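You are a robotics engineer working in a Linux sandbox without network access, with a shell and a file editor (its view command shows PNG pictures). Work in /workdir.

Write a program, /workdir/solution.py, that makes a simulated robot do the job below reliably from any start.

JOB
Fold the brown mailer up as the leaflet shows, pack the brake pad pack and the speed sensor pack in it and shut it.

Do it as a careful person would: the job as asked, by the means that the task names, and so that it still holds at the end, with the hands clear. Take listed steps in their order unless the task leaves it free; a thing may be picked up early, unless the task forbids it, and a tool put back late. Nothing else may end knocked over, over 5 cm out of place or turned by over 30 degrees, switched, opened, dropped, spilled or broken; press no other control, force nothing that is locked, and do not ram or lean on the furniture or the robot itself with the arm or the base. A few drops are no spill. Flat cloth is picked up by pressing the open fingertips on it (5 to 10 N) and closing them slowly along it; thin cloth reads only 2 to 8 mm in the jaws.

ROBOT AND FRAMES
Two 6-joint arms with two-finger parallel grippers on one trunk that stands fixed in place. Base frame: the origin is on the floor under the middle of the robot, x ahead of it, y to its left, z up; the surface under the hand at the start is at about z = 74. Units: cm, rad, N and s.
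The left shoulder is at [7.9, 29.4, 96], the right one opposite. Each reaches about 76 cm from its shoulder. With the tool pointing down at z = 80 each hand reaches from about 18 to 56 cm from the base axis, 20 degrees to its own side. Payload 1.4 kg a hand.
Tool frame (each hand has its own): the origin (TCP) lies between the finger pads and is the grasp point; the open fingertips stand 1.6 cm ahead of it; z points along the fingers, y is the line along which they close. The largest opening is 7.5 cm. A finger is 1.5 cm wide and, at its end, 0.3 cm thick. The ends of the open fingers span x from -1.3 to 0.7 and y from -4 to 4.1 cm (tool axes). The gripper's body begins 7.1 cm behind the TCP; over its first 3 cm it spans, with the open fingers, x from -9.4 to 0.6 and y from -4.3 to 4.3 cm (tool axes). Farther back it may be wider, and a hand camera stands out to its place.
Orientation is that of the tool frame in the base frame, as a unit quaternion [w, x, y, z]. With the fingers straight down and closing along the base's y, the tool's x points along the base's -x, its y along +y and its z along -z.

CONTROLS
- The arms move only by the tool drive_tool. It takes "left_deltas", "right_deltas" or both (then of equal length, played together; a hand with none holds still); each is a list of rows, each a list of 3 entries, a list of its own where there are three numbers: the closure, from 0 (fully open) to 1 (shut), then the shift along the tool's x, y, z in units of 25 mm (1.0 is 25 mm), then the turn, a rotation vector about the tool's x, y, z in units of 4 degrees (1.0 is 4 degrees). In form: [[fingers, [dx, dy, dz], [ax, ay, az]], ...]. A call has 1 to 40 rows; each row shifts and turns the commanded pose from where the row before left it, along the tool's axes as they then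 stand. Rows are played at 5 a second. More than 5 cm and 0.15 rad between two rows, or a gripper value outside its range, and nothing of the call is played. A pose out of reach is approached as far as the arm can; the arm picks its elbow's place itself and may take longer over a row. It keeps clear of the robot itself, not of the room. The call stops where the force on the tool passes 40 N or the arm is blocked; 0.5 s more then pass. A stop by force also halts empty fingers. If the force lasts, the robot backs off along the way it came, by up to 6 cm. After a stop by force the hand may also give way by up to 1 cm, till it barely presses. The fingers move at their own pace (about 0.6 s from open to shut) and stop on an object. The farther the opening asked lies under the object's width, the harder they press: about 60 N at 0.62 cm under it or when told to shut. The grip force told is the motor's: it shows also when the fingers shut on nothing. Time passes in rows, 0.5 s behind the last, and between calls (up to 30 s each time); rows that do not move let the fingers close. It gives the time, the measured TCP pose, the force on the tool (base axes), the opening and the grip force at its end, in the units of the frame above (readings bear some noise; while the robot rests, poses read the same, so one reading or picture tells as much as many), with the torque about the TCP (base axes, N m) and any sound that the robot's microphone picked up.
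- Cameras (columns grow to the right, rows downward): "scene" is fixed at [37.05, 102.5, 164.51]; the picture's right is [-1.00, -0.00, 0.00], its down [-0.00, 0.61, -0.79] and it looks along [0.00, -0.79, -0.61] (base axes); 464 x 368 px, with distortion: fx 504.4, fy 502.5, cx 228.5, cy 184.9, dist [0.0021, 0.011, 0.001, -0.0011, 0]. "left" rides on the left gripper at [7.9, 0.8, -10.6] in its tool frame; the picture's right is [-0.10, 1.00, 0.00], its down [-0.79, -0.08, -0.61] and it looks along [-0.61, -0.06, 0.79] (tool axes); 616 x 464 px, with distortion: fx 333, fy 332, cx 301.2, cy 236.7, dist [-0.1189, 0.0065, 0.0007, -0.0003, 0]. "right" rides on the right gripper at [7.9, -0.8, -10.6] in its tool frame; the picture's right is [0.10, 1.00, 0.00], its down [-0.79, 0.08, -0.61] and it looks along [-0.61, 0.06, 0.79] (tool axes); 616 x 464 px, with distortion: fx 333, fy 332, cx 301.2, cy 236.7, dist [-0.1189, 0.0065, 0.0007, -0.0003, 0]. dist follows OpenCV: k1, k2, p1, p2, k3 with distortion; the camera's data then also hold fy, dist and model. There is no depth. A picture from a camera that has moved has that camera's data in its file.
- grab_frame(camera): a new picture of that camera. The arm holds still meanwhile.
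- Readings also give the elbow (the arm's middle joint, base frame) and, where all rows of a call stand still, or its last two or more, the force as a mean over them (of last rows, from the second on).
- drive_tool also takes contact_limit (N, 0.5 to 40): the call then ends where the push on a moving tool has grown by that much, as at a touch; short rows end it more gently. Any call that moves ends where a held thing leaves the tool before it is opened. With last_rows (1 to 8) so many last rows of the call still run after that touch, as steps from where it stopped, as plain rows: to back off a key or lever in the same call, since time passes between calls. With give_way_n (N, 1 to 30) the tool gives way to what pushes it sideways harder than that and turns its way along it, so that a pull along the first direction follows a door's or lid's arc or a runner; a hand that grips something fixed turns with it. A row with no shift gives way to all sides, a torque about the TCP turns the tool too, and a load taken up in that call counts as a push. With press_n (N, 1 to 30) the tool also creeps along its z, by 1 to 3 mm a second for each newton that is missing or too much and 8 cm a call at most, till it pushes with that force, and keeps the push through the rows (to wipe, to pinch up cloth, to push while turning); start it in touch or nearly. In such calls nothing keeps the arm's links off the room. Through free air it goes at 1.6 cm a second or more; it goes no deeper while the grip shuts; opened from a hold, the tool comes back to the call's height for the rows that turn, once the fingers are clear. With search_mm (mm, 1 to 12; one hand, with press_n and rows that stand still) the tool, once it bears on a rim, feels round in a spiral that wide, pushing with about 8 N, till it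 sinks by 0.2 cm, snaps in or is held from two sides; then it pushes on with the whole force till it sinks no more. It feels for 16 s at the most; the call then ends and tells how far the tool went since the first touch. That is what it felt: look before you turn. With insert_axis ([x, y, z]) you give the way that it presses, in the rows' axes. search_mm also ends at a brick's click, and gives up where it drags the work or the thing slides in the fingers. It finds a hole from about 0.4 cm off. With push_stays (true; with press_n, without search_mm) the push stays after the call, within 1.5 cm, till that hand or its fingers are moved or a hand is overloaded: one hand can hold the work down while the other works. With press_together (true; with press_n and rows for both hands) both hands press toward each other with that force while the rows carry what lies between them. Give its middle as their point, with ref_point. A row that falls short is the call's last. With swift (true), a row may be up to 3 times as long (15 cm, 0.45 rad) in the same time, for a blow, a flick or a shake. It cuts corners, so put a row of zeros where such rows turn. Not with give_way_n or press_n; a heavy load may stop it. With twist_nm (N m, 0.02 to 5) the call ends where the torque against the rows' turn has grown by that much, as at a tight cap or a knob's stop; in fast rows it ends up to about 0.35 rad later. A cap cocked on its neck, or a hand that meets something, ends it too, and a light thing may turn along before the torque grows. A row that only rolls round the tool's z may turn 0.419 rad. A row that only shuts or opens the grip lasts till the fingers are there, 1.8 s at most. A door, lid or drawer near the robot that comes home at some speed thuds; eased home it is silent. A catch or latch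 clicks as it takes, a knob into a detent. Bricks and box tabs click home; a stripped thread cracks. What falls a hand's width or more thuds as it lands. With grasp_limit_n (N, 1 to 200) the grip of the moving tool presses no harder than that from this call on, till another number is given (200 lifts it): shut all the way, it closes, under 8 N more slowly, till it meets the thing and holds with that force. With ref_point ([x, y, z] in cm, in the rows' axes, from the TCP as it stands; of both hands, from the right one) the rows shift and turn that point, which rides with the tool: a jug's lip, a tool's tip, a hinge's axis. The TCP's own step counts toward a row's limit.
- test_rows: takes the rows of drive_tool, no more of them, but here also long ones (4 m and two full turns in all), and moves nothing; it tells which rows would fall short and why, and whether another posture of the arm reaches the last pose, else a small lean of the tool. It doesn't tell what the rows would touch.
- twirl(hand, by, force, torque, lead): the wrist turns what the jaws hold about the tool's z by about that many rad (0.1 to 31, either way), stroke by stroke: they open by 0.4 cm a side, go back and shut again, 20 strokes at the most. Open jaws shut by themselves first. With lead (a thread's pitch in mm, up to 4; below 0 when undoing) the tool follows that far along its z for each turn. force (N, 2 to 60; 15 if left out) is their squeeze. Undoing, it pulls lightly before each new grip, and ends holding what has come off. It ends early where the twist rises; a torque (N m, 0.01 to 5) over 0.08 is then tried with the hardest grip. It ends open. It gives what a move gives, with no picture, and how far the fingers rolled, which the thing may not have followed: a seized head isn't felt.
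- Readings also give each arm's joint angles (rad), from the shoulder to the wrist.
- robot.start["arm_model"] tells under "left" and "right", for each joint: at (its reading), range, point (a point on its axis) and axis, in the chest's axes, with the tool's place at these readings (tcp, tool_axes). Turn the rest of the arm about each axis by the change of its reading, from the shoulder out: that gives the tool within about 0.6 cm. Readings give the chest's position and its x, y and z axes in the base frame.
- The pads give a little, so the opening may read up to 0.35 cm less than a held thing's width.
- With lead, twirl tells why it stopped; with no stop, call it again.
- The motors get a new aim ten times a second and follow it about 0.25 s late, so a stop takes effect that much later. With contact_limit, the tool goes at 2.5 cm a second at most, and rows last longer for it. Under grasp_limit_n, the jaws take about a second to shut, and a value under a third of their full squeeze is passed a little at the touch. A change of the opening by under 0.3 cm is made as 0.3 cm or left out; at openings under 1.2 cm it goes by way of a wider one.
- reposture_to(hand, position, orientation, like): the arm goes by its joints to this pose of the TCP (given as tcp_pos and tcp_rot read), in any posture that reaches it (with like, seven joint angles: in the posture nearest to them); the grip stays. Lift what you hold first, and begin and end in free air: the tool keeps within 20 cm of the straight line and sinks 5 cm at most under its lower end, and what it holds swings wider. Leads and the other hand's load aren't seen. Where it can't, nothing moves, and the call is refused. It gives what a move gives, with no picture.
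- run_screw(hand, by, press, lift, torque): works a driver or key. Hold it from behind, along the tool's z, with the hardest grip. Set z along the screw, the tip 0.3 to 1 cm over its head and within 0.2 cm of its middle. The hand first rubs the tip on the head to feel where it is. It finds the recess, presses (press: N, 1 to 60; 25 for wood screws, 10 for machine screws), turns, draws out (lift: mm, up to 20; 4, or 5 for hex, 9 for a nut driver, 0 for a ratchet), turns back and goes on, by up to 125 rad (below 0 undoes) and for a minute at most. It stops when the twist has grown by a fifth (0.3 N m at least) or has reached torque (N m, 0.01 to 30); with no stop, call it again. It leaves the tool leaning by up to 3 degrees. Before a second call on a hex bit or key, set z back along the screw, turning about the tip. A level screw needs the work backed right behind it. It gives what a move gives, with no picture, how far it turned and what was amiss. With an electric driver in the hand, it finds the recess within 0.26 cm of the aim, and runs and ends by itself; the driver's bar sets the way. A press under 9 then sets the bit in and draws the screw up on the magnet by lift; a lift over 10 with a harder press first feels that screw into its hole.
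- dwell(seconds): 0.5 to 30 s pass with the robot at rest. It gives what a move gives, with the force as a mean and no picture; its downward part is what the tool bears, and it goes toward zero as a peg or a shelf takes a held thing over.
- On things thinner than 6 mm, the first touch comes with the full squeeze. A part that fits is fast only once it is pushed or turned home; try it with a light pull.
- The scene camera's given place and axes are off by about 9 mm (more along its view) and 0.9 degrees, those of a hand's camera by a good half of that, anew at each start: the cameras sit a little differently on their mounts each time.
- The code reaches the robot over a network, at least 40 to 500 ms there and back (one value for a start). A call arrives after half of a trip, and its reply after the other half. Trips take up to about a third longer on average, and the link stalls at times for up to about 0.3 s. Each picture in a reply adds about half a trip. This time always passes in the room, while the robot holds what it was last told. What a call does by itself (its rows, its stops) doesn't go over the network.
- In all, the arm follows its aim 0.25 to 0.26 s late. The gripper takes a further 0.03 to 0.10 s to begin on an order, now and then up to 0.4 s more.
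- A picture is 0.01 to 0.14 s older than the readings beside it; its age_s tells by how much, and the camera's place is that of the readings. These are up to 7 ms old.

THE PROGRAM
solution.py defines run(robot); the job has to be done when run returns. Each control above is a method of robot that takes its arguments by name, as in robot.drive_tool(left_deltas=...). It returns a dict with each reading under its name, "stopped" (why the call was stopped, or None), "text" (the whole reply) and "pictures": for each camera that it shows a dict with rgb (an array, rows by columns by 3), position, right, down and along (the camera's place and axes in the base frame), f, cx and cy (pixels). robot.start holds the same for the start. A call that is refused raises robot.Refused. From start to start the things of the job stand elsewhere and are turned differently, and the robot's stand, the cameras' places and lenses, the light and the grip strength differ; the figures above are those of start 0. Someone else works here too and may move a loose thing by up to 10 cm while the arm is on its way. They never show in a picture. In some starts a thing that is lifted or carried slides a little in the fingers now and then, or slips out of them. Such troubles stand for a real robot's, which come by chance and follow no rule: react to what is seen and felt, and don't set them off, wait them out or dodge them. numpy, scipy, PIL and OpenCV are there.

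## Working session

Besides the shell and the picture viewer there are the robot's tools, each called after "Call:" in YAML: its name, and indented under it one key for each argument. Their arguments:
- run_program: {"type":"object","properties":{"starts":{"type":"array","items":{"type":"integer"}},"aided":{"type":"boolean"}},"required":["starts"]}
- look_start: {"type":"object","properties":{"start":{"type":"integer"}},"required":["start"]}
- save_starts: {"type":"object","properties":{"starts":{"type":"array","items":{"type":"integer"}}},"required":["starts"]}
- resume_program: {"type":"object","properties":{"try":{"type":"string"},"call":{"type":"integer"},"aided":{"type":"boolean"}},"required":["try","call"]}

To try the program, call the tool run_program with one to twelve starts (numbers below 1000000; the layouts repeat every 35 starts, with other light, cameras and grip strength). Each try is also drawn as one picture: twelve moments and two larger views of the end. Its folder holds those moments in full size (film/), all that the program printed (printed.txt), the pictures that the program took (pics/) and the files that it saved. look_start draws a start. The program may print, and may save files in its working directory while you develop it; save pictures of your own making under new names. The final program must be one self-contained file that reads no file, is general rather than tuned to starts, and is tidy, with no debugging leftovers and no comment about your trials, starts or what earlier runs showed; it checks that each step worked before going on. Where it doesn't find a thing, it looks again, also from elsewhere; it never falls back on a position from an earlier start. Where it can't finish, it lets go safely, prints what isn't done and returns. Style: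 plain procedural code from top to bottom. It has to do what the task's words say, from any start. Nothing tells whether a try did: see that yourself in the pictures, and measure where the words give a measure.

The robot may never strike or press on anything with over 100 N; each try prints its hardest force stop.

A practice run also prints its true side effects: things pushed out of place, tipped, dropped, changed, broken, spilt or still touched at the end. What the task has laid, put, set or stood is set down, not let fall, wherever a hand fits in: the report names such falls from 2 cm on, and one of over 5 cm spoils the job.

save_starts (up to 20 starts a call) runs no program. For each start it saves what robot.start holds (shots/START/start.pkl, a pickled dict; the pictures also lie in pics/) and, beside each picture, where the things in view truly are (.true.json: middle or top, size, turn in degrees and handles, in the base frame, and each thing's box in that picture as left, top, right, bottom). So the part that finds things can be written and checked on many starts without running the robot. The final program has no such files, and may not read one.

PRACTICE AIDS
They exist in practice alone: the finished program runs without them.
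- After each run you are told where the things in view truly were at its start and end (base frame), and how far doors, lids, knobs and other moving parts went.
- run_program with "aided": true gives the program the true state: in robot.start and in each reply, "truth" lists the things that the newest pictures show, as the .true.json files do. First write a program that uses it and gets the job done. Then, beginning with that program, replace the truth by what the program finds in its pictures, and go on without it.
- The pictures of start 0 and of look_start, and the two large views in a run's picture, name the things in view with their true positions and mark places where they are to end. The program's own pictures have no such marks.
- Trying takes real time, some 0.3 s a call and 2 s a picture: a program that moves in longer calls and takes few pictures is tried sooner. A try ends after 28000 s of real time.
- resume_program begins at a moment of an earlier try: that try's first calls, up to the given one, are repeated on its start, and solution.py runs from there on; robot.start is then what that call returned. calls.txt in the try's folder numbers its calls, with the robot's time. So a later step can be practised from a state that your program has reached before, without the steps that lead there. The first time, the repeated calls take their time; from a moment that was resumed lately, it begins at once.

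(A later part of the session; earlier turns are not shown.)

View /workdir/runs/091_start5/film.png

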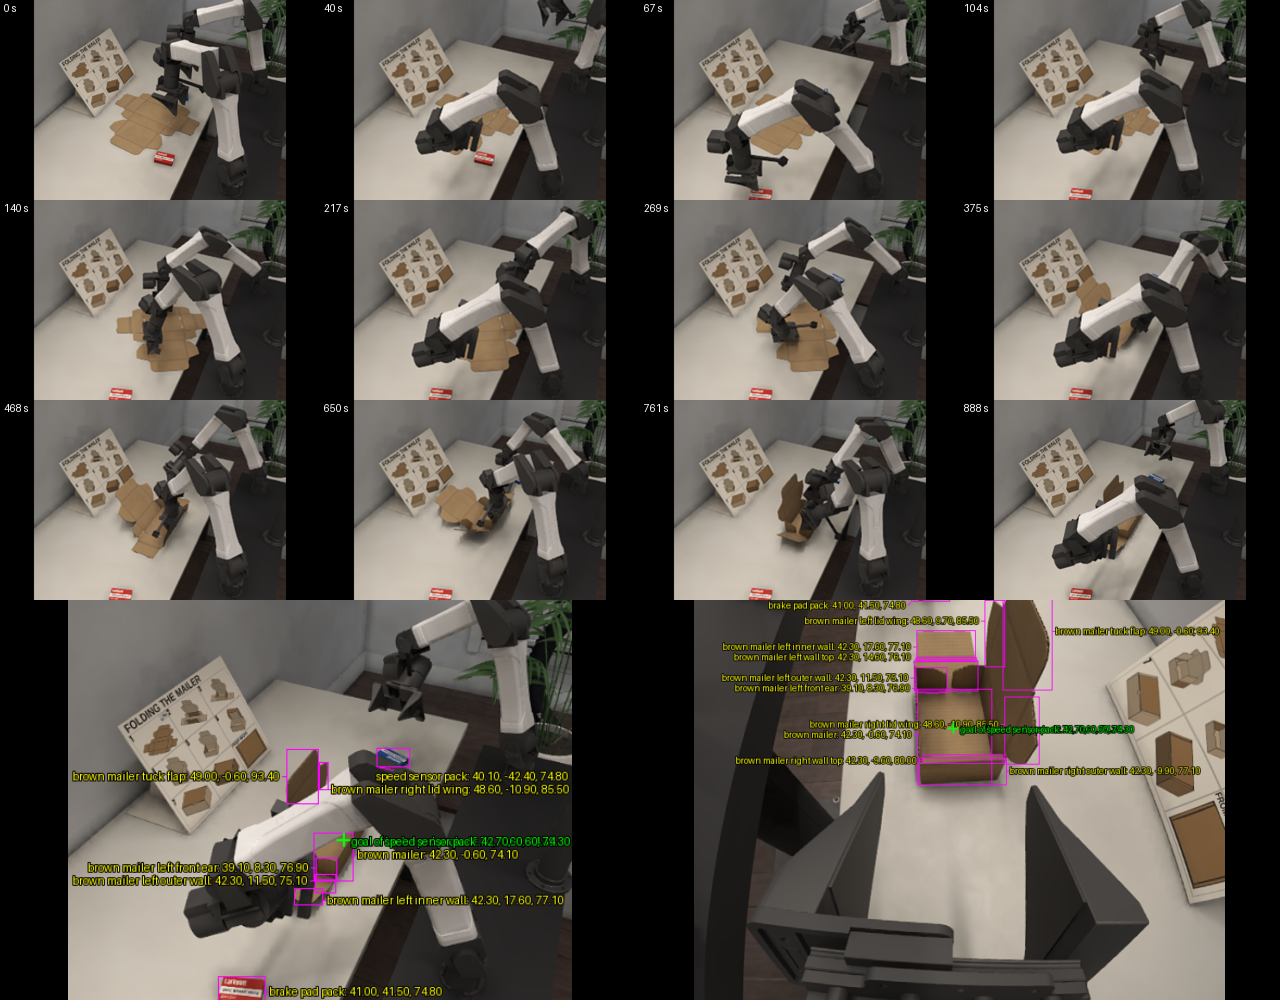

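```bash
cd /workdir; wc -l src/*.py; cat src/a_arm.py src/d_model.py
```

```text
   290 src/a_arm.py
   140 src/d_model.py
   201 src/e_plan.py
   334 src/f_cam.py
   131 src/g_hands.py
   116 src/h_find.py
   140 src/i_packs.py
   114 src/j_place.py
   297 src/k_fold.py
   112 src/l_lid.py
    95 src/m_job.py
   119 src/x_dev.py
  2089 total
import cv2
import numpy as np
from scipy.optimize import least_squares
from scipy.spatial.transform import Rotation

TABLE = 74.0
HANDS = ("left", "right")
SIDE = {"left": 1, "right": -1}
OTHER = {"left": "right", "right": "left"}
DOWN = np.diag([-1.0, 1.0, -1.0])
TIP = 1.6
JAW = 7.5
BACKLASH = np.array([3.2, 1.5, 0.5, 3.3, 3.3, 4.5]) * 1e-3
DRAG_UP = np.array([6.0, 23.0, 13.0, 22.0, 19.0, 19.0]) * 1e-3
DRAG_DOWN = np.array([6.0, 29.0, 20.0, 24.0, 20.0, 19.0]) * 1e-3
STIFFNESS = np.array([80.0, 80.0, 80.0, 10.0, 10.0, 10.0])
# An arm's errors: joint offsets, camera shift and turn, sag of four joints, shoulder shift and turn.
ERROR_MEAN = np.r_[np.zeros(12), 0.008, 0.009, 0.011, -0.005, 0, 0, 0, 0, -0.008, 0]
ERROR_SPREAD = np.r_[0.012, 0.02, 0.02, 0.035, 0.035, 0.04, [0.5] * 3, [0.008] * 3, [0.006] * 4, 0.6, 0.4, 0.25, [0.006] * 3]

S = {}


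class Hitch(Exception):
    """A step could not be done this time."""


# ---------------------------------------------------------------- geometry

def turn(axis, degrees):
    return Rotation.from_euler(axis, degrees, degrees=True).as_matrix()


def spin(vector):
    return cv2.Rodrigues(np.asarray(vector, float))[0]


def unspin(R):
    return Rotation.from_matrix(R).as_rotvec()


def unit(v):
    v = np.asarray(v, float)
    return v / np.linalg.norm(v)


def frame(z, x):
    z = unit(z)
    x = unit(np.asarray(x, float) - z * np.dot(x, z))
    return np.c_[x, np.cross(z, x), z]


def wrap(degrees):
    return (degrees + 180.0) % 360.0 - 180.0


# ---------------------------------------------------------------- the arms

def about(axis, angle):
    """The turn about one of the three axes, for any number of angles."""
    R = np.zeros(np.shape(angle) + (3, 3))
    a, b = (axis + 1) % 3, (axis + 2) % 3
    R[..., axis, axis] = 1
    R[..., a, a] = R[..., b, b] = np.cos(angle)
    R[..., b, a] = np.sin(angle)
    R[..., a, b] = -R[..., b, a]
    return R


def links(hand, q):
    """The shoulder, the elbow, the forearm's end and the wrist, for any number of postures."""
    slopes = np.stack([0 * q[..., 0] + np.pi / 2, q[..., 1], q[..., 1] + q[..., 2] - 0.2402, q[..., 1:4].sum(-1)])
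    lengths = np.array([2, 26.4, 25.22, 7.4]).reshape((4,) + (1,) * (q.ndim - 1))
    out, up = np.cumsum(lengths * np.sin(slopes), 0), np.cumsum(lengths * np.cos(slopes), 0)
    return np.stack([6 + out * np.cos(q[..., 0]), 30 * SIDE[hand] + out * np.sin(q[..., 0]), 96 + up], -1)


def forward(hand, q):
    """The TCP's pose at the given joint angles, as the robot reckons it."""
    R = about(2, q[..., 0]) @ about(1, q[..., 1:4].sum(-1) - np.pi) @ about(0, q[..., 4]) @ about(2, q[..., 5]) @ DOWN
    return links(hand, q)[3] + 16.63 * R[..., 2] + 4.4 * R[..., 0], R


def inverse(hand, p, R):
    """The joint angles for poses, and the room that is left to the nearest limit (below 0: out of reach)."""
    w = p - 16.63 * R[..., 2] - 4.4 * R[..., 0] - [6, 30 * SIDE[hand], 96]
    yaw = np.arctan2(w[..., 1], w[..., 0])
    M = about(2, -yaw) @ R @ DOWN
    pitch, roll = np.arctan2(M[..., 0, 2], M[..., 2, 2]), np.arctan2(M[..., 1, 0], M[..., 1, 1])
    lean = -np.arcsin(np.clip(M[..., 1, 2], -1, 1))
    out, up = np.hypot(w[..., 0], w[..., 1]) - 2 + 7.4 * np.sin(pitch), w[..., 2] + 7.4 * np.cos(pitch)
    span = np.hypot(out, up)
    bend = np.arccos(np.clip((span ** 2 - 26.4 ** 2 - 25.22 ** 2) / (2 * 26.4 * 25.22), -1, 1))
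    shoulder = np.arctan2(out, up) - np.arctan2(25.22 * np.sin(bend), 26.4 + 25.22 * np.cos(bend))
    elbow = bend + 0.2402
    q = np.stack([yaw, shoulder, elbow, pitch - shoulder - elbow + np.pi, lean, roll], -1)
    return q, np.min([(51.62 - span) / 10, 1.536 - abs(q[..., 3]), 1.536 - abs(lean), 2.06 - abs(roll), 3.05 - elbow], 0)


def deflection(q, errors):
    """How far the links stand from what the motors read: offsets, and sag under their own weight."""
    pitch = q[1] + q[2] + q[3] - np.pi
    wrist = -np.sin(pitch) * (7.4 + 5.6 * np.cos(q[4]))
    elbow = wrist + 50.4 * np.sin(q[1] + q[2] - 0.2402)
    shoulder = elbow + 92.4 * np.sin(q[1])
    load = np.array([shoulder / 100, elbow / 50, wrist / 10, np.sin(q[4]) * np.cos(pitch)])
    return errors[:6] + np.r_[0, errors[12:16] * load, 0]


def true_pose(hand, q, lag=0.0, errors=None):
    errors = S[hand]["errors"] if errors is None else errors
    p, R = forward(hand, q + deflection(q, errors) - BACKLASH * lag)
    foot, lean = np.array([6, 30 * SIDE[hand], 92.0]), spin(errors[19:22])
    return foot + lean @ (p - foot) + errors[16:19], lean @ R


def joints_for(hand, p, R):
    """The motor angles that truly bring the TCP to a pose, and the room left to the limits."""
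    errors = S[hand]["errors"]
    foot, lean = np.array([6, 30 * SIDE[hand], 92.0]), spin(errors[19:22])
    q, room = inverse(hand, foot + lean.T @ (p - errors[16:19] - foot), lean.T @ R)
    q = q - deflection(q - deflection(q, errors), errors)
    return q, min(room, 1.536 - abs(q[3]), 1.536 - abs(q[4]), 2.06 - abs(q[5]))


def jacobian(hand, q):
    p, R = forward(hand, q)
    moved = [forward(hand, q + 1e-5 * e) for e in np.eye(6)]
    return np.array([np.r_[a - p, unspin(B @ R.T)] for a, B in moved]).T / 1e-5


def effort(hand, q, force):
    """How far the motors have to aim beyond q for the fingertips to push with a force."""
    if not np.any(force):
        return np.zeros(6)
    moment = np.cross(TIP * forward(hand, q)[1][:, 2], force[:3]) + 100 * force[3:]
    return jacobian(hand, q).T @ np.r_[force[:3], moment] / 100 / STIFFNESS


def listen(reply):
    S["clicks"] += str(reply.get("heard")).count("click")
    return reply


def take_readings(reply):
    S["reply"] = listen(reply)
    for hand in HANDS:
        arm, j, side = S[hand], reply[hand + "_joint angles"], SIDE[hand]
        arm["q"] = np.array([-side * j[0], j[1], j[3], j[4], side * (j[5] - np.pi / 2), side * j[6]])
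        arm["opening"], arm["squeeze"] = reply[hand + "_opening"], reply[hand + "_finger_force"]
        arm.setdefault("aim", arm["q"].copy())
        arm.setdefault("asked", arm["opening"])
        pull = arm["aim"] - arm["q"] - effort(hand, arm["q"], arm["force"])
        arm["lag"] = np.clip(pull / np.where(pull > 0, DRAG_UP, DRAG_DOWN), -1, 1)


def set_up(robot):
    S.clear()
    S.update(robot=robot, box=np.array([200.0, 0, 0]), home=np.array([43.0, 0, -90]), folds=dict(FLAT), packs={}, clicks=0, fixed={},
             inside=np.full(GRID.shape[:2], 99.0), apart=np.full(GRID.shape[:2], 99.0),
             spread=np.diag(np.r_[np.zeros(FOLDS.stop), ERROR_SPREAD, ERROR_SPREAD] ** 2))
    for hand in HANDS:
        S[hand] = {"errors": ERROR_MEAN.copy(), "force": np.zeros(6), "load": 0.0, "whites": []}
    take_readings(robot.start)


def pose_of(hand):
    """Where the fingertips truly are, and the tool's axes."""
    p, R = true_pose(hand, S[hand]["q"], S[hand]["lag"])
    return p + TIP * R[:, 2], R


def play(aims):
    """Plays, for each hand named, a list of (motor aim, opening). Says whether all of it was played."""
    count = max(len(steps) for steps in aims.values())
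    steps = {hand: [(S[hand]["aim"], None)] + list(s) + [s[-1]] * (count - len(s)) for hand, s in aims.items()}
    rows, ends = {hand: [] for hand in aims}, {hand: [] for hand in aims}
    for k in range(count):
        parts = 1
        for hand, s in steps.items():
            (p0, R0), (p1, R1) = forward(hand, s[k][0]), forward(hand, s[k + 1][0])
            parts = max(parts, int(max(np.linalg.norm(p1 - p0) / 4.6, np.linalg.norm(unspin(R0.T @ R1)) / 0.14)) + 1)
        for hand, s in steps.items():
            between, closure = np.linspace(s[k][0], s[k + 1][0], parts + 1), float(np.clip(1 - s[k + 1][1] / JAW, 0, 1))
            for q0, q1 in zip(between[:-1], between[1:]):
                (p0, R0), (p1, R1) = forward(hand, q0), forward(hand, q1)
                rows[hand].append([closure, (R0.T @ (p1 - p0) / 2.5).tolist(), (np.degrees(unspin(R0.T @ R1)) / 4).tolist()])
                ends[hand].append((q1, s[k + 1][1]))
    total = len(next(iter(rows.values())))
    for first in range(0, total, 40):
        last = min(first + 40, total) - 1
        reply = S["robot"].drive_tool(**{hand + "_deltas": rows[hand][first:last + 1] for hand in rows})
        for hand in rows:
            S[hand]["aim"], S[hand]["asked"] = ends[hand][last]
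        take_readings(reply)
        dev_reply(reply)
        if reply["stopped"] or "out of reach" in reply["text"]:
            idle = {hand: [(q, S[hand]["asked"]) for q in np.linspace(S[hand]["q"], S[hand]["aim"], 6)[1:]]
                    for hand in HANDS if hand not in rows and S[hand]["force"].any()}
            S["harmless"] = any(why in (reply["stopped"] or "") for why in ("left the tool", "blocked"))
            for hand in HANDS if reply["stopped"] else rows:
                S[hand].update(aim=S[hand]["q"].copy(), force=S[hand]["force"] * (S["harmless"] and hand in idle))
            if S["harmless"] and idle:
                play(idle)
            return False
    return True


def within_limits(q):
    return np.clip(q, [-2.5, -1.5, 0.27, -1.53, -1.53, -2.05], [2.5, 2.05, 3.04, 1.53, 1.53, 2.05])


def against_friction(hand, route):
    """For a route of (posture, opening, force), motor aims that lead each joint by its friction and its load."""
    arm = S[hand]
    lag, before, aims = arm["lag"], arm["q"], []
    for q, opening, force in route:
        lag = np.clip(lag + (q - before) / 0.003, -1, 1)
        before, arm["force"] = q, force
        lead = lag * (np.where(lag > 0, DRAG_UP, DRAG_DOWN) + BACKLASH) + effort(hand, q, force)
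        aims.append((within_limits(q + lead), opening))
    return aims


def stop(tip, R=np.eye(3), opening=0.0, force=(0, 0, 0), step=1.5, exact=0.0, **more):
    """A point on a hand's way: step is its pace there in cm a row, exact how near it has to come."""
    return dict(tip=np.asarray(tip, float), R=R, opening=opening, force=np.r_[force, 0, 0, 0.0][:6], step=step, exact=exact, **more)


def route_through(hand, way):
    route, last = [], stop(*pose_of(hand), opening=S[hand]["asked"], force=S[hand]["force"])
    for goal in way:
        swing = unspin(last["R"].T @ goal["R"])
        rows = max(np.linalg.norm(goal["tip"] - last["tip"]) / goal["step"], np.linalg.norm(swing) / min(0.13, 0.1 * goal["step"]),
                   np.linalg.norm(goal["force"] - last["force"]) / 3, abs(goal["opening"] - last["opening"]) / goal["step"] / 1.5)
        rows = goal.get("rows", int(rows) + 1)
        for t in np.arange(1, rows + 1) / rows:
            tip, opening, force = [last[key] + (goal[key] - last[key]) * t for key in ("tip", "opening", "force")]
            R = last["R"] @ spin(swing * t)
            q, room = joints_for(hand, tip - TIP * R[:, 2], R)
            if room < -0.1:
                raise Hitch("a pose is out of the %s arm's reach" % hand)
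            route.append((q, opening, force))
        last = goal
    return route


def move(hand, way):
    """Takes the fingertips along a way of stops. Says whether nothing stopped them."""
    first = 0
    for k, goal in enumerate(way):
        if goal["exact"] or goal.get("pause") or S.get('verbose',0)>1 or k == len(way) - 1:
            for _ in range(3):
                aims = against_friction(hand, route_through(hand, way[first:k + 1]))
                if play({hand: aims + aims[-1:] * int(goal.get("pause", 0) / 0.2)}):
                    break
                first += int(np.argmin([np.linalg.norm(pose_of(hand)[0] - s["tip"]) for s in way[first:k + 1]]))
                if not S["harmless"] or np.linalg.norm(pose_of(hand)[0] - way[first]["tip"]) > 3:
                    return False
            if goal["exact"]:
                settle(hand, goal)
            dev_stop(hand, goal)
            if np.linalg.norm(pose_of(hand)[0] - goal["tip"]) > goal.get("near", 99):
                return False
            first = k + 1
    return True


def settle(hand, goal, tries=4):
    """Corrects each joint by what it still misses."""
    arm = S[hand]
    wanted = joints_for(hand, goal["tip"] - TIP * goal["R"][:, 2], goal["R"])[0]
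    for _ in range(tries):
        if not goal["exact"] < np.linalg.norm(pose_of(hand)[0] - goal["tip"]) < goal.get("mend", 1.2):
            break
        miss = wanted - (arm["q"] - BACKLASH * arm["lag"])
        drag = np.where(miss > 0, DRAG_UP, -DRAG_DOWN)
        rest = arm["q"] + effort(hand, arm["q"], arm["force"])
        aim = np.where((arm["aim"] - rest) / drag > 0.4, arm["aim"] + miss, rest + miss + 0.8 * drag)
        aim = np.where(np.abs(miss) > [0.0012, 0.0015, 0.0015, 0.003, 0.004, 0.01], aim, arm["aim"])
        if not play({hand: [(within_limits(aim), arm["asked"])]}):
            break


def jaws(hand, opening, rows=2):
    play({hand: [(S[hand]["aim"], opening)] * rows})


def wait(seconds):
    take_readings(S["robot"].dwell(seconds=seconds))


# ---------------------------------------------------------------- the mailer

def panel_table():
    """Each panel's parent, a point on its crease, the way it points from there, and its corners, all lying flat."""
    def both(half):
        return half + [(-x, y) for x, y in half[::-1]]

    table = {"base": (None, (0, 5.65), (0, -1), both([(9.32, -5.65), (9.32, 5.65)])),
             "front": ("base", (0, -5.65), (0, -1), both([(9, -11.37), (9, -5.65)])),
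             "back": ("base", (0, 5.65), (0, 1), both([(9, 5.65), (9, 11.45)])),
             "lid": ("back", (0, 11.45), (0, 1), both([(8.2, 11.45), (8.2, 22.43)])),
             "tuck": ("lid", (0, 22.43), (0, 1), both([(7.75, 22.43), (7.75, 25.2), (7.4, 26.4), (6.6, 27.25), (5.6, 27.5)]))}
    ear = [(9, 5.98), (14.1, 5.98), (14.1, 9.65), (11.6, 11.05), (9, 11.2)]
    for side, mark in ((1, "+"), (-1, "-")):
        for name, parent, corners in (
                ("front ear", "front", [(x, -y) for x, y in ear]),
                ("back ear", "back", ear),
                ("wing", "lid", [(8.2, 11.7), (9.2, 11.9), (10.2, 12.55), (11.3, 13.7), (13, 16.2), (13, 20.05), (8.2, 21.7)]),
                ("outer", "base", [(9.32, -5.8), (15.12, -5.8), (15.12, 5.8), (9.32, 5.8)]),
                ("top", "outer" + mark, [(15.12, -5.42), (15.8, -5.42), (15.8, 5.42), (15.12, 5.42)]),
                ("inner", "top" + mark, [(15.8, -5.42), (21.3, -5.1), (21.3, 5.1), (15.8, 5.42)])):
            table[name + mark] = (parent, (side * corners[0][0], 0), (side, 0), [(side * x, y) for x, y in corners])
    panels = {}
    for name, (parent, crease, outward, corners) in table.items():
        corners = np.array(corners, float)
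        sides = np.roll(corners, -1, 0) - corners
        normals = sides[:, ::-1] * [1, -1] / np.linalg.norm(sides, axis=1)[:, None]
        normals *= np.sign(((corners - corners.mean(0)) * normals).sum(1))[:, None]
        panels[name] = {"parent": parent, "crease": np.r_[crease, MID], "axis": np.cross(np.r_[outward, 0.0], [0, 0, 1.0]),
                        "corners": corners, "normals": normals, "limits": (corners * normals).sum(1)}
    return panels


MID = 0.15
PANELS = panel_table()
FLAT = {name: 0.0 for name in PANELS}


def box_frame(box):
    """The mailer's origin and axes from its x, y, heading and, where it is lifted, its height."""
    return np.array([box[0], box[1], TABLE + sum(box[3:])]), turn("z", box[2])


def folded(folds):
    """For each panel, the turn and shift that take it from lying flat to where it is, in the mailer's frame."""
    places = {None: (np.eye(3), np.zeros(3))}
    for name, panel in PANELS.items():
        R, t = places[panel["parent"]]
        own = spin(panel["axis"] * np.radians(folds[name]))
        places[name] = (R @ own, t + R @ (panel["crease"] - own @ panel["crease"]))
    return places


def on_panel(name, point, folds):
    R, t = folded(folds)[name]
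    return R @ np.asarray(point, float) + t


def gaps_to_card(points, folds):
    """For each panel, its name and how far points, in the mailer's frame, are from it."""
    for name, (R, t) in list(folded(folds).items())[1:]:
        local = (points - t) @ R
        beside = np.maximum((local[..., :2] @ PANELS[name]["normals"].T - PANELS[name]["limits"]).max(-1), 0)
        yield name, np.hypot(beside, local[..., 2] - MID) - MID


# ---------------------------------------------------------------- the table, as a map with one cell a centimetre

GRID = np.stack(np.meshgrid(np.arange(-20, 105.0), np.arange(-90, 91.0), TABLE, indexing="ij"), -1)[:, :, 0]


def cell(points):
    cells = np.clip(np.round(np.asarray(points)[..., :2] - GRID[0, 0, :2]), 0, np.array(GRID.shape[:2]) - 1).astype(int)
    return cells[..., 0], cells[..., 1]


def gap_to_things(points):
    """How far points are from the things that are no part of the job; these are low or lean away."""
    return S["apart"][cell(points)] + 0.45 * (points[..., 2] - TABLE)


def distance_out(mask):
    """How far each cell is outside a region; below 0 within it."""
    mask = mask.astype(np.uint8)
    return np.clip(cv2.distanceTransform(1 - mask, cv2.DIST_L2, 5) - cv2.distanceTransform(mask, cv2.DIST_L2, 5), -99, 99)


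def largest(mask):
    _, labels, stats, _ = cv2.connectedComponentsWithStats(mask.astype(np.uint8))
    return labels == 1 + stats[1:, 4].argmax() if mask.any() else mask > 0


def hull_of(mask):
    hull = np.zeros(mask.shape, np.uint8)
    if mask.any():
        cv2.fillConvexPoly(hull, cv2.convexHull(np.argwhere(mask)[:, ::-1].astype(np.int32)), 1)
    return hull > 0


def opened(mask, size):
    return cv2.morphologyEx(mask.astype(np.uint8), cv2.MORPH_OPEN, np.ones((size, size))) > 0


def grown(mask, size):
    return cv2.dilate(mask.astype(np.uint8), np.ones((size, size))) > 0


# ---------------------------------------------------------------- the arms' bulk, as balls (x, y, z, radius)

def finger_balls():
    balls = []
    for depth, thick, back in ((0.2, 0.35, 0.7), (0.9, 0.5, 1.4), (1.7, 0.65, 2.2), (2.6, 0.9, 3.0), (3.6, 1.25, 4.0),
                               (4.8, 1.7, 5.2), (6.0, 2.3, 7.2), (7.2, 2.9, 9.4)):
        for x in np.linspace(0.65 - thick / 2, thick / 2 - back, min(int((back + 0.65) / 0.9) + 1, 4)):
            balls.append([x, thick / 2, TIP - depth, thick / 2])
    return np.array(balls)


FINGER = finger_balls()
BODY = np.array([[x, y, -8.1, 1.7] for x in (-8, -5.6, -3.2, -0.8) for y in (-3.2, 0, 3.2)]
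                + [[-4.4, 0, -11, 3.1], [-4.4, 0, -14, 3.1], [8.8, 0, -11.8, 2.3], [5.5, 0, -13, 1.2], [2, 0, -13, 1.2]])
# The balls that make up each finger, the hand, its camera, the wrist, the forearm and the upper arm.
LIMBS = [np.arange(len(FINGER)), len(FINGER) + np.arange(len(FINGER))] + [
    2 * len(FINGER) + np.array(limb) for limb in (range(14), (14, 15, 16), (17, 18, 22), range(22, 28), (19, 20, 21))]


def arm_balls(hand, q, opening):
    """The balls of an arm, in the base frame, for any number of postures; the fingers' come first."""
    p, R = forward(hand, q)
    fingers = FINGER + [0, opening / 2, 0, 0]
    own = np.r_[fingers, fingers * [1, -1, 1, 1], BODY]
    centres = p[..., None, :] + own[:, :3] @ np.swapaxes(R, -1, -2)
    shoulder, elbow, knuckle, wrist = links(hand, q)
    hinge = about(2, q[..., 0])[..., 1]
    crook = elbow + 0.24 * np.cross(knuckle - elbow, hinge)
    chain = [wrist, wrist + 0.7 * np.cross(wrist - knuckle, hinge), elbow, (elbow + shoulder) / 2, 0.75 * elbow + 0.25 * shoulder]
    chain += [knuckle + (crook - knuckle) * t for t in (0, 0.2, 0.4, 0.6, 0.8, 1)]
    return np.concatenate([centres, np.stack(chain, -2)], -2), np.r_[own[:, 3], [3.7] * len(chain)]
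```

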